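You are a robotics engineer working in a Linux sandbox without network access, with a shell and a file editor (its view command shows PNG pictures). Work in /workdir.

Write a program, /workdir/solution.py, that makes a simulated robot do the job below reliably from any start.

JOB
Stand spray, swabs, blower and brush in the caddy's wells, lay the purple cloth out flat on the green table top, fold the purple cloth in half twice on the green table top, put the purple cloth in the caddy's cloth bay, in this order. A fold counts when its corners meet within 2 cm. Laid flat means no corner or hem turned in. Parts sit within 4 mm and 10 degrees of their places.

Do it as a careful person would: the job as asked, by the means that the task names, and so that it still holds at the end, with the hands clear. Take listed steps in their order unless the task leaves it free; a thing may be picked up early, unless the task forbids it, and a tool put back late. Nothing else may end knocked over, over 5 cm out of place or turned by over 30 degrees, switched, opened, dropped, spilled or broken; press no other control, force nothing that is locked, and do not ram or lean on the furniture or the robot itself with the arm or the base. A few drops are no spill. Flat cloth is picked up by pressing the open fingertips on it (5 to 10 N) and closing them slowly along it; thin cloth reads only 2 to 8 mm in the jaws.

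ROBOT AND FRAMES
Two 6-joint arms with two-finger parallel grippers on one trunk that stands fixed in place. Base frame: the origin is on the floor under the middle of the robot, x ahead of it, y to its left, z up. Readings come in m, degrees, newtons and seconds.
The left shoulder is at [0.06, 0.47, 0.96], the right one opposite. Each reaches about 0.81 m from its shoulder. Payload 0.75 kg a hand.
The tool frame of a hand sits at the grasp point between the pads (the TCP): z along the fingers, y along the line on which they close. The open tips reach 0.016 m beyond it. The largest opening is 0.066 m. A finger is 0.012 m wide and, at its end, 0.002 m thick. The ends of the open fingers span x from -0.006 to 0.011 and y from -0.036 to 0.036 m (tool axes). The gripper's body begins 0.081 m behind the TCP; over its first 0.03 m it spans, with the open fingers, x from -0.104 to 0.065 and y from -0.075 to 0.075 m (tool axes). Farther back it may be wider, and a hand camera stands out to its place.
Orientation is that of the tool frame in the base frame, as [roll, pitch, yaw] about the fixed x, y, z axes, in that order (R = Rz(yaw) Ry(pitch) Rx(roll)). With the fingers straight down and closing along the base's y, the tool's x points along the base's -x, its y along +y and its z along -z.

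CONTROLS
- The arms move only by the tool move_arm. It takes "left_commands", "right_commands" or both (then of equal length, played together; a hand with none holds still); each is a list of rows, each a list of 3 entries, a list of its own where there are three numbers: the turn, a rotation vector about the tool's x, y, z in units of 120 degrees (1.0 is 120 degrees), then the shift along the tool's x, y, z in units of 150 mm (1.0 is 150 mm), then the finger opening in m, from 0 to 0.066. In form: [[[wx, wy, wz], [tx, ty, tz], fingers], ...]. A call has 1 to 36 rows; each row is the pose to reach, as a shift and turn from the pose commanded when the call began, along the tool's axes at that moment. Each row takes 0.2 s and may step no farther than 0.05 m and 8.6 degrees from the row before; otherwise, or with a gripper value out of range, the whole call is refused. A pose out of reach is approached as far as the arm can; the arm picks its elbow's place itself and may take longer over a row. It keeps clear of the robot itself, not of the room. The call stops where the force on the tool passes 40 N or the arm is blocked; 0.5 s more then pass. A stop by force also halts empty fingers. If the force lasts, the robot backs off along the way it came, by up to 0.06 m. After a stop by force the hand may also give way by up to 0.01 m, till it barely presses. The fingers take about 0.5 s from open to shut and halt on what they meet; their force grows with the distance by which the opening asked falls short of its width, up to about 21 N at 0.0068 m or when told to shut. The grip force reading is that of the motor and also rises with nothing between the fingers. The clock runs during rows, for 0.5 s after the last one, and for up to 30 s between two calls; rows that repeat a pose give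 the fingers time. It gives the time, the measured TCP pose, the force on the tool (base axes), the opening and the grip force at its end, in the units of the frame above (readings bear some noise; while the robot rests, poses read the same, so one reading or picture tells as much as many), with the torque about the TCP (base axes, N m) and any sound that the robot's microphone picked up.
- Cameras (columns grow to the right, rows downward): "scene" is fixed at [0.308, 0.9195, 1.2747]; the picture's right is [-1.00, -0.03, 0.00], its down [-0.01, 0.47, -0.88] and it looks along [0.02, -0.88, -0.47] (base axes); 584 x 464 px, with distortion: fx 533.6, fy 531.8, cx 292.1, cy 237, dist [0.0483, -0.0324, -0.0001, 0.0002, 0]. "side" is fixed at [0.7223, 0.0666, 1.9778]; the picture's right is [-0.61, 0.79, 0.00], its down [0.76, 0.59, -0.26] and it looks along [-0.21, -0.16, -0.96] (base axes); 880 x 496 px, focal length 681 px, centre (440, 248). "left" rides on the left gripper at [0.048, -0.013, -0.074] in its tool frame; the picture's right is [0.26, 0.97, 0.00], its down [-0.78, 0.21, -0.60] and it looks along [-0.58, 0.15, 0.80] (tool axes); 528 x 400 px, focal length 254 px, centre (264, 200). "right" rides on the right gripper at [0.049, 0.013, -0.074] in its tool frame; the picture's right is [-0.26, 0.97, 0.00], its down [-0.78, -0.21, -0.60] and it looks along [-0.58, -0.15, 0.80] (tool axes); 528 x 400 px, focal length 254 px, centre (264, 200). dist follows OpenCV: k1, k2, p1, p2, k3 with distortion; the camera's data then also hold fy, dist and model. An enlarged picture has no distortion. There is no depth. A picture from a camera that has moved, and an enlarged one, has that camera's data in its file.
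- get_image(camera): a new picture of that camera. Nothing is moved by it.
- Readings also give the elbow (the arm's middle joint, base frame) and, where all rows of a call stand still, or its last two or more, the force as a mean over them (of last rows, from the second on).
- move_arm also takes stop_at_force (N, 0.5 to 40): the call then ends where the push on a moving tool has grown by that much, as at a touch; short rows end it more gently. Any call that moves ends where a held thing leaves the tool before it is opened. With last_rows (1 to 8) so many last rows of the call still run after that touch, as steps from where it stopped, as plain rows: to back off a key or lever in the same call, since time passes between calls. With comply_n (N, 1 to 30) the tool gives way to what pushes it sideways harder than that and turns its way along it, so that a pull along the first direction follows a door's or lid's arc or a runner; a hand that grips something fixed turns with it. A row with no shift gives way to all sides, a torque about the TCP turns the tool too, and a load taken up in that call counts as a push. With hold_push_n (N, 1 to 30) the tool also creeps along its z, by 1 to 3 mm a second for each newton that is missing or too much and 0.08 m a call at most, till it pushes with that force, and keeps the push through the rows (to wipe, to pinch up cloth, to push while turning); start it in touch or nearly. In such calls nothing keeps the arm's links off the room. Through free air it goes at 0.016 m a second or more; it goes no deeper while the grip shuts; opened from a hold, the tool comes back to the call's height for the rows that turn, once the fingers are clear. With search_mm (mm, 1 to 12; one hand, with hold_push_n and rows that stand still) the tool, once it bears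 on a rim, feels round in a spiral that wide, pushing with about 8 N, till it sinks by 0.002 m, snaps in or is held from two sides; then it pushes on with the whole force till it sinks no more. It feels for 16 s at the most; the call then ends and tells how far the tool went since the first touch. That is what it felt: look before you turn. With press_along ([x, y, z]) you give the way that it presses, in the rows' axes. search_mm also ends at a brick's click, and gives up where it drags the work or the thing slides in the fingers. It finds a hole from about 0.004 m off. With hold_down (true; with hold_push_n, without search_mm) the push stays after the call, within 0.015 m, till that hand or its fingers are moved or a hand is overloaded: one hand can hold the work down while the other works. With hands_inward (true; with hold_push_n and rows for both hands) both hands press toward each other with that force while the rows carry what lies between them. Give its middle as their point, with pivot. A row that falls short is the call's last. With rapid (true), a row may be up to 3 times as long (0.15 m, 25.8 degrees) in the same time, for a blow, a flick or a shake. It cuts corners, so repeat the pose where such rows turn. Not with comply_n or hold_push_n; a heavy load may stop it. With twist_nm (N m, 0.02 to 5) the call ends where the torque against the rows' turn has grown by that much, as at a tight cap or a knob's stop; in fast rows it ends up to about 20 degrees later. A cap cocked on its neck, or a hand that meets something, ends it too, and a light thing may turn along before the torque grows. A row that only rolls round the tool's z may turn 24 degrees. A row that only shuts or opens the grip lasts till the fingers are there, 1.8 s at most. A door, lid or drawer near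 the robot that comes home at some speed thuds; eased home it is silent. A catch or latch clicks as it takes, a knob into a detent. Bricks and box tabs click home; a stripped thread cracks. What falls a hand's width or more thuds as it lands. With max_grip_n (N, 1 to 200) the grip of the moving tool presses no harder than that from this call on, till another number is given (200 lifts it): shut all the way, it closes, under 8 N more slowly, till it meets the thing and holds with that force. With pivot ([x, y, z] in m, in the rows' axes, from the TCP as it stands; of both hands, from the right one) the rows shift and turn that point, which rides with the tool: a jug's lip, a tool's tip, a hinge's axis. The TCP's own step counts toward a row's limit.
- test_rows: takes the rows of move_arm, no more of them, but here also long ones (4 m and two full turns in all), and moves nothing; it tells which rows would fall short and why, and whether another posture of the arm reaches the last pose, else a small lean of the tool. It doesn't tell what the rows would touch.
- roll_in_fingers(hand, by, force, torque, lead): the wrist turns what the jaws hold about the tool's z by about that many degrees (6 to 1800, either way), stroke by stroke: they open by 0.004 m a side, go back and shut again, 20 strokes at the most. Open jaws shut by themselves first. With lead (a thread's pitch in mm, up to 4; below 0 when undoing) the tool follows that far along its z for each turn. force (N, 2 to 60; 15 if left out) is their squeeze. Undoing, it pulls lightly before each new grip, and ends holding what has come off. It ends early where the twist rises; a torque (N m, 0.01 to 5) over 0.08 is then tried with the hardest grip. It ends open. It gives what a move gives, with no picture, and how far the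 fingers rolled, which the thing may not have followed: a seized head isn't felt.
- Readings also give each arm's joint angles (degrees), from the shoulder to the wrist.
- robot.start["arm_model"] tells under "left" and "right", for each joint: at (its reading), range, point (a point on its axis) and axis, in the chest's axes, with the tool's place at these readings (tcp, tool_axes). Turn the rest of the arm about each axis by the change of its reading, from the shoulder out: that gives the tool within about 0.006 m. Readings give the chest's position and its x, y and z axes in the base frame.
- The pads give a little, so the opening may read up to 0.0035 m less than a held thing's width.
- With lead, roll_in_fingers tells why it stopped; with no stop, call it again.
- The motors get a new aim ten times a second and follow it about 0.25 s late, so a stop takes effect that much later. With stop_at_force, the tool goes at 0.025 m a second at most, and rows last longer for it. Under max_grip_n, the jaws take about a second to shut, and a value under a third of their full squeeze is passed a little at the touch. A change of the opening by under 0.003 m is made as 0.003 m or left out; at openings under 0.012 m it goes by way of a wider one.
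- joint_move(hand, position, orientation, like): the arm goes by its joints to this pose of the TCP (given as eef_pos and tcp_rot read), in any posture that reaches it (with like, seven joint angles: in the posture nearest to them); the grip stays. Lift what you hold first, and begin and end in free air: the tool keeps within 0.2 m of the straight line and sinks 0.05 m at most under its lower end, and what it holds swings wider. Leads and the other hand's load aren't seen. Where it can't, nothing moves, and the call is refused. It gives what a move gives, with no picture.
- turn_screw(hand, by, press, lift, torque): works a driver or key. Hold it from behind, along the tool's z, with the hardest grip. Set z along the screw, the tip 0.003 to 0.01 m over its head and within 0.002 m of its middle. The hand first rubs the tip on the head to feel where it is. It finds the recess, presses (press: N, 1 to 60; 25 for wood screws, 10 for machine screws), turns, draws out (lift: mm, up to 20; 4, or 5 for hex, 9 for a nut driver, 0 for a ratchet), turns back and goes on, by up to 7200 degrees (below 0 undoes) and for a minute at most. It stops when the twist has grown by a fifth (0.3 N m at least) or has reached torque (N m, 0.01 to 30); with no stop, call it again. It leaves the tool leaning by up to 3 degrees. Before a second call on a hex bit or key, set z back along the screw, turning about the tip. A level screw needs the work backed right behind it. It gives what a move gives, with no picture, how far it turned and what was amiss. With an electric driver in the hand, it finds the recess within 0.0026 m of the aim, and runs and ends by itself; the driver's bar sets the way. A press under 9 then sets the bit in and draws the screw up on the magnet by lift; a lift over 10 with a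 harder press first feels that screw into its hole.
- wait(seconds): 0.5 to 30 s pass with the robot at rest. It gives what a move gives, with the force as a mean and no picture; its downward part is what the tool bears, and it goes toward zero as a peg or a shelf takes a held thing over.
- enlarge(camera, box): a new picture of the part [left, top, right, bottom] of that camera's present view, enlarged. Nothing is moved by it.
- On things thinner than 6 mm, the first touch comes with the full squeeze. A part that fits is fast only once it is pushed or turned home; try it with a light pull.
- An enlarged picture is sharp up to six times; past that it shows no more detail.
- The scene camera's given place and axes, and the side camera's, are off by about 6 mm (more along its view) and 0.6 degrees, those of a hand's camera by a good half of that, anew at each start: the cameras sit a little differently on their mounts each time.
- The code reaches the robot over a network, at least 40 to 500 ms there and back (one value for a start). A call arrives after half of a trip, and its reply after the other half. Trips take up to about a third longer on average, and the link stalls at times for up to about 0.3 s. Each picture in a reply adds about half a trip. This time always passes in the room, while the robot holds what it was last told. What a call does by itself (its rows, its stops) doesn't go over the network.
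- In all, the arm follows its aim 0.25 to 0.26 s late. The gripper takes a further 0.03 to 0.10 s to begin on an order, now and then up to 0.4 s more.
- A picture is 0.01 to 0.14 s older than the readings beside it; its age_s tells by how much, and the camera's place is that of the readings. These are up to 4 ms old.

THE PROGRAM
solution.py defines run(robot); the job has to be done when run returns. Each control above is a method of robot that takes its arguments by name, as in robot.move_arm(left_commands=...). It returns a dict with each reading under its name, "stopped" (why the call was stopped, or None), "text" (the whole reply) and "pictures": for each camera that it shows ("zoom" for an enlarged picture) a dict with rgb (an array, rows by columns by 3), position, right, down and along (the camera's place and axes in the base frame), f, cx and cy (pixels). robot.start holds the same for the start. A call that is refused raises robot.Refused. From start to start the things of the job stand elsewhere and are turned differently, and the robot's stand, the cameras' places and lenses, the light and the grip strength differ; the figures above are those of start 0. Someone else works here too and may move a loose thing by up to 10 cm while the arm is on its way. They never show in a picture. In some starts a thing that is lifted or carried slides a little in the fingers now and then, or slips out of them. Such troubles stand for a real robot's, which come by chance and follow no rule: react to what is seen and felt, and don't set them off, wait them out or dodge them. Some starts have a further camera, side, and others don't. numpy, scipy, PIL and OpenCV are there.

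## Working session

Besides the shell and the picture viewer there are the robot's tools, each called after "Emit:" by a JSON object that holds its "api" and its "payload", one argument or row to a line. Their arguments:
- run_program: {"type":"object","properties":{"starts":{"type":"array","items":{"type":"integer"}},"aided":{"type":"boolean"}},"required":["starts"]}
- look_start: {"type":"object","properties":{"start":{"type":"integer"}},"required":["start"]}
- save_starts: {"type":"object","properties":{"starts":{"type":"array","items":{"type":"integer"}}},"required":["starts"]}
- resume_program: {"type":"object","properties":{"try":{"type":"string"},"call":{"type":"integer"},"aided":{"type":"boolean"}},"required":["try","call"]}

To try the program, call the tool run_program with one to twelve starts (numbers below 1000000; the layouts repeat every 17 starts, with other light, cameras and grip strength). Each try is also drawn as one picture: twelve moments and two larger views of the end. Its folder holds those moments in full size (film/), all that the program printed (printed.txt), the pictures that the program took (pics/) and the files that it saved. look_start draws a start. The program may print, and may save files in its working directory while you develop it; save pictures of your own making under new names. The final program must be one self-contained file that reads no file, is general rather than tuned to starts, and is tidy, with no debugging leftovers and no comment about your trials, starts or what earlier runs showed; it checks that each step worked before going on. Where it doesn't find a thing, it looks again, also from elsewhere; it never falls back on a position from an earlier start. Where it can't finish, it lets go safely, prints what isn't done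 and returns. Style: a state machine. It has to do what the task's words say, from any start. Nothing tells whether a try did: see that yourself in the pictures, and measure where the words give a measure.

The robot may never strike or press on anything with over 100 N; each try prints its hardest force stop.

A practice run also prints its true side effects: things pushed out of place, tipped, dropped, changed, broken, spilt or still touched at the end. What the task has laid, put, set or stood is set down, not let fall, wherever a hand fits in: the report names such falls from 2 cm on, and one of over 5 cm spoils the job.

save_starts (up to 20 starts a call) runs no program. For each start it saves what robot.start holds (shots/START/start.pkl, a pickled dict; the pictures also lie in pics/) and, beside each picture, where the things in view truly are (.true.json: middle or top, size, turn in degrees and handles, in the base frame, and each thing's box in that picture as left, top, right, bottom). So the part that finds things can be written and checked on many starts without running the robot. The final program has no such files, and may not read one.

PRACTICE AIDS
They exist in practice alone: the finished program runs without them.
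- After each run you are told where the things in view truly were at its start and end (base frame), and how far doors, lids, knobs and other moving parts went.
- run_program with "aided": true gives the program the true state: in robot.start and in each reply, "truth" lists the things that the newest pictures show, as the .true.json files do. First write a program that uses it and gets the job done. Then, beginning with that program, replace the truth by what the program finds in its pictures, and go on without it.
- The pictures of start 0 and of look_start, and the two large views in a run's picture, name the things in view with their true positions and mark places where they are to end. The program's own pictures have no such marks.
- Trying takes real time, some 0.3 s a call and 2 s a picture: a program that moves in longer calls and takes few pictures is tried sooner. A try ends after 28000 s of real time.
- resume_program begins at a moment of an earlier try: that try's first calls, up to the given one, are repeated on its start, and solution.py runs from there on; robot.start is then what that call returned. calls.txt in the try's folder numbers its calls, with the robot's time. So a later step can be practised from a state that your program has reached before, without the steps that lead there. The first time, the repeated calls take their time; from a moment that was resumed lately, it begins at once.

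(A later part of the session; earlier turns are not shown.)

```bash
cd /workdir && cat src/d_stock.py
```

```text
# ------------------------------------------------------------------ standing the things in their wells

class Stocker:
    """Finds the four things, picks them up and seats them."""

    GRIP_Z, BACK_OFF = 0.046, 0.1
    SLANTS = ((15, 0.34), (25, 0.36), (0, 0.34), (35, 0.42), (-15, 0.34))
    PAD = np.array([0.002, 0.0, 0.0])

    def __init__(self, site):
        self.site, self.rig, self.arms, self.things = site, site.rig, site.arms, site.things
        self.seated = []
        self.hand = self.held = None    # the hand that holds a thing, and the thing in that hand's frame
        self.looks = 0                  # how many pictures agree on how it is held

    # ---- looking

    def glance(self, target, asides=(0,)):
        """A slanting picture of a place on the table, by a hand that can get one; else None."""
        target = at(target, TABLE_Z + 0.03)
        for hand in [self.hand] if self.hand else HANDS if target[1] > -0.15 else HANDS[::-1]:
            for aside, (lean, distance) in itertools.product(asides, self.SLANTS):
                pose = self.site.viewpoint(hand, target, self.arms[hand].bearing(target) + aside, lean, distance)
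                if pose.p[0] > 0.15 and self.site.allows(hand, pose):
                    self.site.use(hand)
                    self.site.travel(hand, pose, opening=None if self.hand else OPEN)
                    self.site.views.append(self.site.look(hand))
                    return self.site.views[-1]
        return None

    def notice(self, view):
        """Takes note of the loose things that stand in a picture. Returns their names."""
        names = []
        for name in SHAPES:
            if name not in self.seated:
                known = self.things.get(name)
                thing = Evidence(name, [view]).standing(self.site.table, known and known.foot)
                if thing and (known is None or known.tilt < 1):
                    self.things[name] = thing
                    names.append(name)
        DEV.view("notice", view, caddy=self.site.caddy.place); DEV.things(self.site, names)  # DEV
        return names

    def lookouts(self):
        """Places to look at: first along the near edge, where most can be seen, then all over the table."""
        low, high = self.site.table.low, self.site.table.high
        ys = np.arange(high[1] - 0.1, low[1], -0.17)
        return ([(low[0] + 0.1, y) for y in ys[:4]] + [(low[0] + 0.28, y) for y in ys]
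                + [(low[0] + 0.1, y) for y in ys[4:]] + [(low[0] + 0.04, y - 0.08) for y in ys[:4]])

    def take_stock(self):
        for place in self.lookouts():
            view = self.glance(place)
            if view:
                self.notice(view)
            if len(self.things) == len(SHAPES):
                return

    def seek(self, name, near=None):
        """Looks for a thing until it is found, standing or lying."""
        places = self.lookouts()
        if near is not None:
            places = [near[:2]] + sorted(places, key=lambda place: norm(near[:2] - place))
        self.things.pop(name, None)
        for place in places:
            view = self.glance(place)
            if view is None:
                continue
            self.notice(view)
            guesses = list(filter(None, (self.things.pop(name, None), Evidence(name, [view]).lying(self.site.table))))
            if guesses:
                # from one side alone, a standing thing can look like a lying one
                view = self.glance(guesses[0].along(0.04), (60, -60, 40, -40, 20, -20, 0)) or view
                found = (list(filter(None, map(Evidence(name, [view]).again, guesses)))
                         or [guess for guess in guesses if guess.fit > 2 * Thing.SURE])
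                DEV.view("seek", view, caddy=self.site.caddy.place); DEV.show("   seek", [(round(t.fit, 2), round(t.tilt)) for t in guesses], [(round(t.fit, 2), round(t.tilt)) for t in found])  # DEV
                if found:
                    self.things[name] = max(found, key=lambda thing: thing.fit + 0.15 * (thing.tilt < 1))
                    return self.things[name]
        raise Trouble(f"the {name} was not found")

    def feel_and_see(self):
        """Looks at the held thing. Returns it as it is now, and the picture."""
        if self.arms[self.hand].width < 0.003:
            raise Trouble(f"the {self.held.name} is not in the hand")
        view = self.site.look(self.hand)
        hidden, view.hidden = view.hidden, np.zeros_like(view.hidden)
        found = Evidence(self.held.name, [view]).held(view.hand, self.held.moved(view.hand))
        if found.fit > 0.5 * Thing.SURE:
            now, ends = found.moved(view.hand.inverse()), np.array([0.0, 0.08])
            slid = np.linalg.norm(now.along(ends) - self.held.along(ends), axis=1).max() > 0.004
            self.looks = 1 if slid else self.looks + 1
            self.held = self.held.blended(now, 1 / min(self.looks, 4))
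        thing = self.held.moved(view.hand)
        DEV.view("held", view, caddy=self.site.caddy.place, thing=(found.name, found.foot, found.axis))  # DEV
        DEV.show("   held", round(found.fit, 2), self.looks, (self.held.along(self.GRIP_Z) * 1e3).round(1), self.held.axis.round(3), view.width)  # DEV
        view.hidden = hidden | ndimage.binary_dilation(thing.mask(view), iterations=2)
        return thing, view

    def follow_caddy(self, view, guess=None):
        """Notes how the caddy has shifted, and the seated things with it. Returns whether it was seen."""
        view = copy.copy(view)
        for name in self.things:
            view.hidden = view.hidden | ndimage.binary_dilation(self.things[name].mask(view), iterations=3)
        caddy = (guess or self.site.caddy).refit(view, [name for name in SHAPES if name not in self.seated])
        if caddy:
            self.site.caddy = caddy
            for name in self.seated:
                self.things[name] = Thing(name, caddy.well(name, Caddy.FLOOR_Z))
        return caddy is not None

    def find_caddy_again(self):
        was = self.site.caddy.pose.p
        for offset in ((0, 0.03), (-0.06, -0.06), (0, 0.12), (0.06, -0.1)):
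            view = self.glance(was[:2] + offset)
            caddy = view and Caddy.search([view])
            if caddy and self.follow_caddy(view, caddy) and self.follow_caddy(view):
                DEV.show("   caddy again", self.site.caddy.place)  # DEV
                return
        raise Trouble("the caddy is not to be seen")

    # ---- planning

    def room(self, pose, opening, but=None):
        skin = pose.point(hand_skin(opening))
        return min(self.site.room(skin, but), skin[:, 2].min() - TABLE_Z + 0.005)

    def backed_off(self, pose, by=BACK_OFF):
        return pose.shifted(-by * pose.R[:, 2])

    def within_reach(self, hand, pose):
        return self.site.allows(hand, pose.shifted(-0.008 * UP), pose.shifted(0.07 * UP), self.backed_off(pose))

    def upright_at(self, hand, held, foot):
        """The best pose in which the hand has the held thing upright at `foot`, or None."""
        opening, bearing, options = 2 * held.shape.r.max() + 0.01, self.arms[hand].bearing(foot), []
        for yaw in np.arange(-165, 166, 15):
            R = spin(bearing + yaw) @ swing(FINGERS_DOWN @ held.axis, UP) @ FINGERS_DOWN
            pose = Pose(foot - R @ held.foot, R)
            room = min(self.room(self.backed_off(pose, by).shifted(0.004 * UP), opening, held.name)
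                       for by in (0, 0.03, 0.06))
            if room > 0.003:
                options.append(((yaw / 45) ** 2 + (max(0.014 - room, 0) / 0.004) ** 2, pose))
        options.sort(key=lambda option: option[0])
        return next((pose for _, pose in options if self.within_reach(hand, pose)), None)

    def grasps(self, hand, thing):
        """The grasps of a thing that the hand has room and reach for, the best first."""
        point, options = thing.along(self.GRIP_Z), []
        bearing = self.arms[hand].bearing(point)
        if thing.tilt < 45:
            ways = [(((lean - 10) / 20) ** 2 + (yaw / 60) ** 2, hand_axes(bearing + yaw, lean))
                    for lean in (0, 10, 20, 30, 38) for yaw in np.arange(-105, 106, 15)]
        else:
            foot = heading(-thing.axis)
            ways = [(((lean - 40) / 6) ** 2 + (wrap(yaw - bearing) / 90) ** 2, hand_axes(yaw, lean, foot))
                    for lean in (46, 40, 34, 28, 15, 0, -15, -30) for yaw in (foot, foot + 180)]
        for cost, R in ways:
            pose = Pose(point - R @ self.PAD, R)
            too_low = TABLE_Z + 0.005 - pose.point(hand_skin(OPEN))[:, 2].min()
            pose = self.backed_off(pose, max(too_low, 0) / -R[2, 2])
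            room = min(self.room(self.backed_off(pose, by), OPEN, thing.name) for by in (0, 0.03, 0.06, 0.1))
            if room > 0.006 and too_low < 0.014:
                options.append((cost + (max(0.025 - room, 0) / 0.008) ** 2, pose))
        options.sort(key=lambda option: option[0])
        return (pose for _, pose in options if self.within_reach(hand, pose))

    def free_spots(self, name, near):
        """Bare places on the table that the left hand reaches with ease, the nearest first."""
        table, ring = self.site.table, np.r_[[[0, 0]], 0.045 * direction(np.arange(0, 360, 30)).T]
        xs, ys = (np.arange(low + 0.06, high - 0.06, 0.025) for low, high in zip(table.low, table.high))
        spots = np.array([(x, y) for x in xs for y in ys
                          if 0.3 < norm(self.arms["left"].shoulder[:2] - (x, y)) < 0.585])
        around = np.concatenate([spots[:, None] + ring, np.full((len(spots), len(ring), 1), TABLE_Z)], 2)
        bare = np.max([view.sample(is_green(view.rgb) & ~view.hidden, around) for view in self.site.views], 0) > 0.5
        rooms = {i: self.site.room(at(spots[i], TABLE_Z + 0.02)[None], name) for i in np.nonzero(bare.all(1))[0]}
        order = sorted(rooms, key=lambda i: norm(spots[i] - near[:2]) + 6 * max(0.1 - rooms[i], 0))
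        return [at(spots[i], TABLE_Z) for i in order if rooms[i] > 0.045]

    def fit_to_seat(self, hand, held):
        """The pose in which the thing, held like this, is in its well; None if it cannot be put in so."""
        if hand == "left" and -held.axis[2] > np.cos(np.radians(27)) and abs(held.along(self.GRIP_Z)[0]) < 0.024:
            return self.upright_at(hand, held, self.site.caddy.well(held.name, Caddy.FLOOR_Z))
        return None

    def fit_to_stand(self, hand, held, near):
        """The pose in which the thing, held like this, stands on a free spot; None if there is none."""
        if -held.axis[2] > np.cos(np.radians(64)):
            spots = [spot for spot in self.free_spots(held.name, near) if norm(spot - self.arms[hand].shoulder) < 0.78]
            return next(filter(None, (self.upright_at(hand, held, spot) for spot in spots[:24:2])), None)
        return None

    def fit_to_lay(self, hand, held, near):
        """The pose in which the thing lies on a free spot, its foot away from the left shoulder; or None."""
        level = swing(FINGERS_DOWN @ held.axis, at(FINGERS_DOWN @ held.axis, 0)) @ FINGERS_DOWN
        for spot in self.free_spots(held.name, near)[:24]:
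            R = spin(self.arms["left"].bearing(spot) - heading(-level @ held.axis)) @ level
            pose = Pose(spot + UP * held.shape.radii[6] - R @ held.along(self.GRIP_Z), R)
            if self.site.room(pose.point(held.skin()), held.name) > 0.03 and self.within_reach(hand, pose):
                return pose
        return None

    def plan_pick(self, thing):
        """A hand and a grasp: to seat the thing at once, else to stand it nearer, else to lay it better."""
        purposes = (self.fit_to_seat,
                    lambda hand, held: self.fit_to_stand(hand, held, thing.foot),
                    lambda hand, held: thing.tilt > 45 and self.fit_to_lay(hand, held, thing.foot))
        for purpose in purposes:
            for hand in HANDS:
                tried = set()
                for grasp in self.grasps(hand, thing):
                    held = thing.moved(grasp.inverse())
                    if round(held.axis[0], 1) not in tried and purpose(hand, held):
                        return hand, grasp
                    tried.add(round(held.axis[0], 1))
        raise Trouble(f"no hand can take the {thing.name}")

    # ---- handling

    def pick(self, hand, name, grasp):
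        """Takes a thing with the planned grasp. Returns False if it has meanwhile gone from there."""
        site, arm, thing = self.site, self.arms[hand], self.things[name]
        site.use(hand)
        site.travel(hand, self.backed_off(grasp), opening=OPEN)
        view = site.look(hand)
        self.notice(view)
        found = Evidence(name, [view]).again(thing)
        if found is None:
            return False
        grasp = grasp.shifted(at(found.along(self.GRIP_Z) - thing.along(self.GRIP_Z), 0))
        if min(self.room(self.backed_off(grasp, by), OPEN, name) for by in (0, 0.03, 0.06)) < 0.002:
            return False
        grip = grasp.local(found.along(self.GRIP_Z))
        arm.aim = arm.read
        site.move(hand, self.backed_off(grasp, 0.085), grasp, step=0.025)
        for corrections_left in (2, 1, 0):
            view = site.look(hand)
            found = Evidence(name, [view]).again(found)
            DEV.view("around", view, caddy=self.site.caddy.place); DEV.show("   around", found and (round(found.fit, 2), (view.hand.local(found.along(self.GRIP_Z)) * 1e3).round(1)))  # DEV
            if found is None:
                site.move(hand, self.backed_off(grasp), step=0.025)
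                return False
            miss = found.along(self.GRIP_Z) - view.hand.point(grip)
            if norm(miss) < 0.003 or not corrections_left:
                break
            aim = self.rig.aimed(hand).shifted(miss)
            site.move(hand, self.backed_off(aim, 0.025), aim, step=0.025)
        self.rig.set_fingers({hand: 0.0}, rows=3)
        held = found.moved(arm.pose.inverse())
        self.hand, self.held, self.looks = hand, Thing(name, held.foot * [1, 0, 1], held.axis * [1, 0, 1]), 1
        del self.things[name]
        self.feel_and_see()
        self.lift(0.025)
        return True

    def lift(self, height):
        """Raises the held thing until all of it is this high over the table, even if it slides meanwhile."""
        for _ in range(3):
            here = self.rig.aimed(self.hand)
            short = TABLE_Z + height - self.arms[self.hand].pose.point(self.held.skin())[:, 2].min()
            if short < 0.008:
                return
            self.site.move(self.hand, self.arms[self.hand].drawn_in(here.shifted(UP * short)), step=0.02)
            self.feel_and_see()

    def carry(self, goal):
        """Brings the hand over a pose, with its load no higher than it has to be."""
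        hand, arm = self.hand, self.arms[self.hand]
        skin = np.r_[hand_skin(arm.width), self.held.skin()]

        def raised(pose, height):
            lowest = pose.point(self.held.skin())[:, 2].min()
            return arm.drawn_in(pose.shifted(UP * (TABLE_Z + height - lowest)))

        for height in (0.03, 0.06, 0.09, 0.14):
            ends = raised(self.rig.aimed(hand), height), raised(goal, height)
            swept = [arm.between(*ends, share).point(skin) for share in np.linspace(0, 1, 25)]
            if min(min(self.site.room(points), points[:, 2].min() - TABLE_Z) for points in swept) > 0.02:
                break
        self.lift(height)
        self.site.move(hand, raised(goal, height), step=0.03)

    def aim_at(self, thing, foot):
        """Brings the held thing upright to `foot`; the last bit is always the same way down, against play."""
        upright = swing(thing.axis, UP) if thing.tilt > 1.5 else np.eye(3)
        here = self.rig.aimed(self.hand)
        pose = Pose(foot - upright @ thing.foot, upright) @ here
        way = [pose.shifted(by) for by in (0.02 * UP + 0.004 * pose.R[:, 1], 0.016 * UP, 0 * UP)]
        if thing.foot[2] < foot[2] + 0.004:
            way.insert(0, here.shifted(0.012 * UP))
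        self.site.move(self.hand, *way, step=0.012)

    def press_down(self, depth):
        """Lets the hand sink by so much, or until it bears on something. Returns how far it sank."""
        arm = self.arms[self.hand]
        top = arm.pose.p[2]
        for _ in range(4):
            was = arm.pose.p[2]
            self.rig.send({self.hand: [(arm.aim, 0.0)] * 14}, hold_push_n=3, press_along=(-UP @ arm.aim.R).tolist())
            if top - arm.pose.p[2] > depth or was - arm.pose.p[2] < 0.006:
                break
        return top - arm.pose.p[2]

    def seat(self):
        """Lowers the held thing into its well, watching both. Returns False if it has to be brought anew."""
        name, unseen, misses, aims = self.held.name, 0, 0, 0
        while misses < 5:
            thing, view = self.feel_and_see()
            unseen = 0 if self.follow_caddy(view) else unseen + 1
            well = self.site.caddy.well(name)
            aim = well + (0, 1.5, -1.5, 3, -3)[misses] * 0.001 * unit(at(well - view.pose.p, 0))
            miss, height = norm((thing.foot - aim)[:2]), thing.foot[2] - well[2]
            DEV.show("   seat", unseen, ((thing.foot - well) * 1e3).round(1), round(thing.tilt, 1), DEV.offset(name))  # DEV
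            if unseen > 1 or thing.tilt > 12 or aims > 12:
                self.site.move(self.hand, self.rig.aimed(self.hand).shifted(0.04 * UP), step=0.02)
                if unseen:
                    self.find_caddy_again()
                return False
            if height < 0.009 and thing.tilt < 3 and miss < 0.0008 + 0.00015 * aims:
                sank = self.press_down(height + 0.016)
                DEV.show("   pressed", round(sank * 1e3, 1), round((height - sank) * 1e3, 1), DEV.offset(name))  # DEV
                if height - sank < -0.011:
                    return True
                misses, aims = misses + 1, 0
                self.site.move(self.hand, self.rig.aimed(self.hand).shifted((0.025 + sank) * UP), step=0.012)
            else:
                self.aim_at(thing, aim + 0.004 * UP)
                aims += 1
        return False

    def set_down(self, goal):
        """Puts the held thing on the table, the hand at about this pose."""
        self.carry(goal)
        standing = abs((goal.R @ self.held.axis)[2]) > 0.8
        foot = goal.point(self.held.foot)
        for _ in range(3 if standing else 0):
            thing, _ = self.feel_and_see()
            if thing.tilt < 3 and thing.foot[2] < TABLE_Z + 0.012:
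                break
            self.aim_at(thing, foot + 0.006 * UP)
        self.press_down(0.1)
        self.let_go()

    def let_go(self):
        hand, arm = self.hand, self.arms[self.hand]
        thing = self.held.moved(arm.pose)
        self.rig.set_fingers({hand: 2 * thing.shape.r.max() + 0.012}, rows=3)
        self.hand = self.held = None
        self.things[thing.name] = thing
        self.site.move(hand, arm.drawn_in(self.backed_off(self.rig.aimed(hand), 0.115)), step=0.025)
        self.rig.set_fingers({hand: OPEN})
        arm.aim = arm.read

    def is_seated(self, name, view):
        """Whether the picture shows the thing upright on the floor of its well."""
        self.follow_caddy(view)
        floor = self.site.caddy.well(name, Caddy.FLOOR_Z)
        thing = Evidence(name, [view]).upright([floor[:2]], floor[2])
        DEV.view("seated", view, caddy=self.site.caddy.place); DEV.show("   seated?", round(thing.fit, 2), ((thing.along(0.06) - floor - 0.06 * UP) * 1e3).round(1), round(thing.tilt, 1), DEV.offset(name))  # DEV
        return thing.fit > 0.75 * Thing.SURE and norm((thing.foot - floor)[:2]) < 0.006
```

```bash
cd /workdir && sed -n 30,206p src/b_caddy.py; cat build.py
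```

```text
        seen = seen + view.sample(~view.hidden, grid)
    return total / np.maximum(seen, 0.5), seen


class Caddy:
    """The yellow tray. Its frame lies on the table under its middle, y toward the wells."""

    HALF = (0.105, 0.17)
    RIM_Z, INSERT_Z, FLOOR_Z = 0.026, 0.022, 0.004
    WALL, DIVIDER_Y, FILLET = 0.0042, 0.0425, 0.009
    WELL_Y = 0.1345
    WELLS = {"spray": (0.0759, 0.0181), "swabs": (0.0269, 0.0232),
             "blower": (-0.0289, 0.015), "brush": (-0.0788, 0.012)}
    BAY, BAY_HALF = (0.0, -0.064), 0.101

    def __init__(self, x, y, yaw):
        self.place = np.array([x, y, yaw])
        self.pose = Pose([x, y, TABLE_Z], turn(UP * yaw))

    def well(self, name, z=INSERT_Z):
        return self.pose.point([self.WELLS[name][0], self.WELL_Y, z])

    def gap(self, points):
        """How far the points keep from the tray; the bay is hollow."""
        local = self.pose.local(points)
        outside = np.linalg.norm(np.maximum(abs(local) - [*self.HALF, self.RIM_Z], 0), axis=1)
        wall = (self.BAY_HALF - abs(local[:, :2] - self.BAY)).min(1)
        inside = np.minimum(local[:, 2] - self.FLOOR_Z, np.hypot(wall, np.maximum(local[:, 2] - self.RIM_Z, 0)))
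        return np.where(wall > 0, inside, outside).min()

    @classmethod
    def search(cls, views):
        """Finds the caddy roughly, anywhere before the robot."""
        cell = 0.005
        xs, ys = np.arange(-0.05, 1.1, cell), np.arange(-0.9, 0.9, cell)
        yellow = top_view(views, [is_yellow(v.rgb) for v in views], xs, ys, TABLE_Z + 0.02)[0]
        green = top_view(views, [is_green(v.rgb) for v in views], xs, ys, TABLE_Z + 0.02)[0]
        span = np.arange(-45, 46) * cell
        a, b = np.meshgrid(span, span)
        best = (0.0, None)
        for yaw in np.radians(np.arange(0, 360, 4)):
            u, v = a * np.cos(yaw) + b * np.sin(yaw), b * np.cos(yaw) - a * np.sin(yaw)
            inside = (abs(u) < cls.HALF[0]) & (abs(v) < cls.HALF[1])
            around = (abs(u) < cls.HALF[0] + 0.03) & (abs(v) < cls.HALF[1] + 0.03)
            dark = (abs(u) < cls.HALF[0] - cls.WALL) & (v > cls.DIVIDER_Y) & (v < cls.HALF[1] - cls.WALL)
            score = (cv2.matchTemplate(yellow, np.float32(2 * (inside & ~dark) - 1 * around), cv2.TM_CCORR)
                     + cv2.matchTemplate(green, np.float32(1 * around - 2 * inside), cv2.TM_CCORR))
            j, i = np.unravel_index(score.argmax(), score.shape)
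            if score[j, i] > best[0]:
                best = (score[j, i], (xs[i + 45], ys[j + 45], np.radians(wrap(np.degrees(yaw)))))
        return cls(*best[1]) if best[0] * cell ** 2 > 0.018 else None

    def outline(self, eye, wells):
        """Its edges as seen from `eye`, in its own frame: points, ways to the yellow side, weights."""
        eye = self.pose.local(eye)
        step = 0.006 if eye[2] > 0.2 else 0.002
        p, n = rounded_outline(*self.HALF, 0.012, step)
        out = ((eye[:2] - p) * n).sum(1)
        foot, slant = out > 0, np.hypot(out, eye[2])
        inset = np.where(foot, self.FILLET * (1 - eye[2] / slant), 0)
        parts = [(np.c_[p - n * inset[:, None], np.where(foot, self.FILLET * (1 - out / slant), self.RIM_Z)],
                  -n, np.where(foot, 0.3, 1.0))]
        p, n = rounded_outline(self.HALF[0] - self.WALL, self.HALF[1] - self.WALL, 0.008, step)
        x = np.arange(-0.09, 0.091, step)
        beyond = p[:, 1] > self.DIVIDER_Y + 0.005
        p, n = np.r_[p[beyond], np.c_[x, 0 * x + self.DIVIDER_Y]], np.r_[n[beyond], np.c_[0 * x, 0 * x - 1]]
        wall_seen = ((eye[:2] - p) * n).sum(1) < 0
        parts.append((np.c_[p, np.where(wall_seen, self.INSERT_Z, self.RIM_Z)], n, np.full(len(p), 0.7)))
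        n = direction(np.arange(0, 360, 3000 * step)).T
        for name in wells:
            x, radius = self.WELLS[name]
            parts.append((np.c_[[x, self.WELL_Y] + radius * n, np.full(len(n), self.INSERT_Z)], -n, np.ones(len(n))))
        return [np.concatenate(part) for part in zip(*parts)]

    def sighting(self, view, reach, wells):
        """Finds the caddy's edges in a view. Returns a function of a view and a caddy: their misses."""
        f = view.rgb.astype(np.float32)
        feature = f[..., 0] - f[..., 2]
        if reach > 2:
            feature = 400 * np.clip(feature / (f.sum(2) + 5), -0.02, 0.26)
        local, way, weight = self.outline(view.pose.p, wells)
        way = np.c_[way, 0 * weight] @ self.pose.R.T
        probes = Probes(view, self.pose.point(local), np.cross(UP, way), way, reach)
        found, pixels = probes.edges(probes.slope(feature), 4)
        local, weight, pixels, normals = local[found], weight[found], pixels[found], probes.normals[found]
        return lambda v, caddy: weight * ((v.project(caddy.pose.point(local)) - pixels) * normals).sum(1)

    def align(self, view, wells, rough=True):
        """Moves the view's camera until the caddy's edges fit. Returns the view and the misses, or None."""
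        view, x = view.nudged(self.rough_fit(view)) if rough else view, np.zeros(6)
        stages = [(14, 0.004), (9, 0.006), (5, 0.01), (3, 0.02), (1.5, 0.02)]
        for reach, slack in stages if rough else stages[1:]:
            misses = self.sighting(view.nudged(x), reach, wells)
            if len(misses(view, self)) < 50:
                return None
            x = least_squares(lambda y: np.r_[misses(view.nudged(y), self), y[:3] / slack], x, loss="soft_l1",
                              f_scale=reach / 7, x_scale=0.01, max_nfev=25).x
        return (view.nudged(x), misses) if np.median(abs(misses(view.nudged(x), self))) < 0.4 else None

    def refit(self, view, wells):
        """The caddy shifted on the table until its edges fit the view, or None."""
        caddy, stiffness = self, np.array([100, 100, 60])
        for reach in (12, 7, 4, 2):
            misses = caddy.sighting(view, reach, wells)
            if len(misses(view, caddy)) < 25:
                return None
            caddy = Caddy(*least_squares(lambda x: np.r_[misses(view, Caddy(*x)), stiffness * (x - self.place)],
                                         caddy.place, loss="soft_l1", f_scale=reach / 6, x_scale=0.01).x)
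        return caddy if np.median(abs(misses(view, caddy))) < 1.0 else None

    def rough_fit(self, view):
        """The shift and turn of the camera that bring the caddy's colours onto the caddy."""
        cell = 0.004
        u, v = np.meshgrid(np.arange(-58, 59) * cell, np.arange(-74, 75) * cell)
        grid = np.stack([u, v, 0 * u + 0.02], -1)
        u, v = u[24:-24, 24:-24], v[24:-24, 24:-24]
        inside = (abs(u) < self.HALF[0]) & (abs(v) < self.HALF[1])
        dark = (abs(u) < self.HALF[0] - self.WALL) & (v > self.DIVIDER_Y) & (v < self.HALF[1] - self.WALL)
        colours = ((is_yellow(view.rgb), inside & ~dark), (is_green(view.rgb), ~inside))
        middle, best = self.pose.point([0, 0, 0.02]), (-np.inf, None)
        for yaw in range(-12, 13, 3):
            eye = view.placed(Pose(middle + spin(yaw) @ (view.pose.p - middle), spin(yaw) @ view.pose.R))
            score = sum(cv2.matchTemplate(eye.sample(mask, self.pose.point(grid)), np.float32(2 * pattern - 1),
                                          cv2.TM_CCORR) for mask, pattern in colours)
            j, i = np.unravel_index(score.argmax(), score.shape)
            if score[j, i] > best[0]:
                seen = self.pose.point([(i - 24) * cell, (j - 24) * cell, 0.02])
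                aim = swing(seen - eye.pose.p, middle - eye.pose.p) @ spin(yaw)
                best = (score[j, i], np.r_[eye.pose.p - view.pose.p, rotvec_of(aim)])
        return best[1]


def finger_pixels(views):
    """Where the open fingers show: what stays dark in pictures taken from many places."""
    brightest = np.percentile([cv2.GaussianBlur(v.rgb.max(2), (0, 0), 0.7) for v in views], 85, axis=0)
    dark = cv2.morphologyEx(np.uint8(brightest < 0.5 * np.median(brightest[:100])), cv2.MORPH_OPEN, np.ones((2, 2)))
    labels, count = ndimage.label(dark)
    sizes = ndimage.sum(dark, labels, np.arange(count + 1))
    return sizes[labels] > 2000


def finger_corners(arm, view, fingers):
    """The pixels of the two fingertips' nearer corners."""
    rows, columns = np.nonzero(fingers)
    pixels, corners = np.c_[columns, rows], []
    for corner in FINGER_CORNERS:
        nominal = view.placed(arm.mount).project(corner)
        near = pixels[np.linalg.norm(pixels - nominal, axis=1) < 45]
        inward = -np.sign(corner[1]) * (1.0 if corner[1] * arm.mount.p[1] > 0 else 0.5)
        corners.append(near[np.argmax(near @ [inward, -1])] if len(near) else nominal)
    return np.array(corners, float)


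def calibrate(arms, caddy, sightings, corners):
    """Fits both arms' errors and the caddy's place to all sightings of the caddy and of the fingertips."""
    size = len(Arm.SPREAD)
    ends = {name: slice(3 + size * i, 3 + size * (i + 1)) for i, name in enumerate(arms)}

    def misses(x):
        tray, parts = Caddy(*(caddy.place + 0.01 * x[:3])), [x[3:], 0.05 * x[:3]]
        for view, miss in sightings:
            errors = x[ends[view.arm.name]] * Arm.SPREAD
            e = miss(view.placed(view.arm.camera(view.q, view.read, errors)), tray)
            parts.append(0.8 * e / (1 + (e / 0.6) ** 2) ** 0.25)
        for name, (view, pixels) in corners.items():
            errors = x[ends[name]] * Arm.SPREAD
            mounted = view.placed(arms[name].mount @ Pose(errors[10:13], turn(errors[13:16])))
            parts.append((mounted.project(FINGER_CORNERS) - pixels).ravel() / 1.5)
        return np.concatenate(parts)

    x = np.concatenate([np.zeros(3)] + [arm.errors / Arm.SPREAD for arm in arms.values()])
    x = least_squares(misses, x, method="lm", max_nfev=25 * len(x)).x
    for name, arm in arms.items():
        arm.errors = x[ends[name]] * Arm.SPREAD
    return Caddy(*(caddy.place + 0.01 * x[:3]))


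"""build.py [--final] [--state (embeds states/*.pkl)] [exp.py]: joins src/ into solution.py"""
import sys,glob,re,base64,zlib,pickle
a=sys.argv[1:]; final='--final' in a; state=None
if '--state' in a: state=base64.b64encode(zlib.compress(pickle.dumps([pickle.load(open(f,'rb')) for f in glob.glob('/workdir/states/*.pkl')]))).decode()
exp=[x for x in a if x.endswith('.py')]
parts=[open(f).read().rstrip()+'\n' for f in sorted(glob.glob('/workdir/src/[a-z]_*.py'))]
s='\n\n'.join(parts)
if final: s=''.join(l for l in s.splitlines(True) if not l.rstrip().endswith('# DEV'))
else:
    s+='\n\nSTATE=%r\n'%state+open('/workdir/src/dev.py').read()
    for e in exp: s+='\n\n'+open(e).read()
open('/workdir/solution.py','w').write(s); compile(s,'solution.py','exec'); print('built',len(s.splitlines()),'lines')
```

```bash
cd /workdir; cat runs/051_start*/printed.txt | head -5; ls runs/051_start3 | grep -v "^[dv][0-9]"; grep -l "gone from\|^seek" runs/051_start*/log.txt; grep -c "^seek" runs/051_start*/log.txt | tr '\n' ' '
```

```text
TIMEUP 4 spread spread recover recover recover recover recover spread spread spread spread spread spread spread spread spread spread smooth spread smooth spread fold calls 526 real 45
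TIMEUP 4 recover spread spread spread spread spread spread spread spread spread calls 456 real 45
done 4 spread spread fold fold stow calls 298 real 29
TIMEUP 4 spread spread spread smooth spread spread smooth spread smooth fold calls 428 real 45
TIMEUP 4 recover recover recover recover spread spread spread smooth spread spread spread spread spread smooth spread smooth spread calls 472 real 45
calls.txt
film
film.png
log.txt
pics
printed.txt
solution.py
state.pkl
runs/051_start1/log.txt
runs/051_start11/log.txt
runs/051_start2/log.txt
runs/051_start6/log.txt
runs/051_start7/log.txt
runs/051_start8/log.txt
runs/051_start0/log.txt:0 runs/051_start1/log.txt:2 runs/051_start11/log.txt:1 runs/051_start12/log.txt:0 runs/051_start14/log.txt:0 runs/051_start2/log.txt:3 runs/051_start3/log.txt:0 runs/051_start4/log.txt:0 runs/051_start6/log.txt:1 runs/051_start7/log.txt:2 runs/051_start8/log.txt:1 runs/051_start9/log.txt:0 
```

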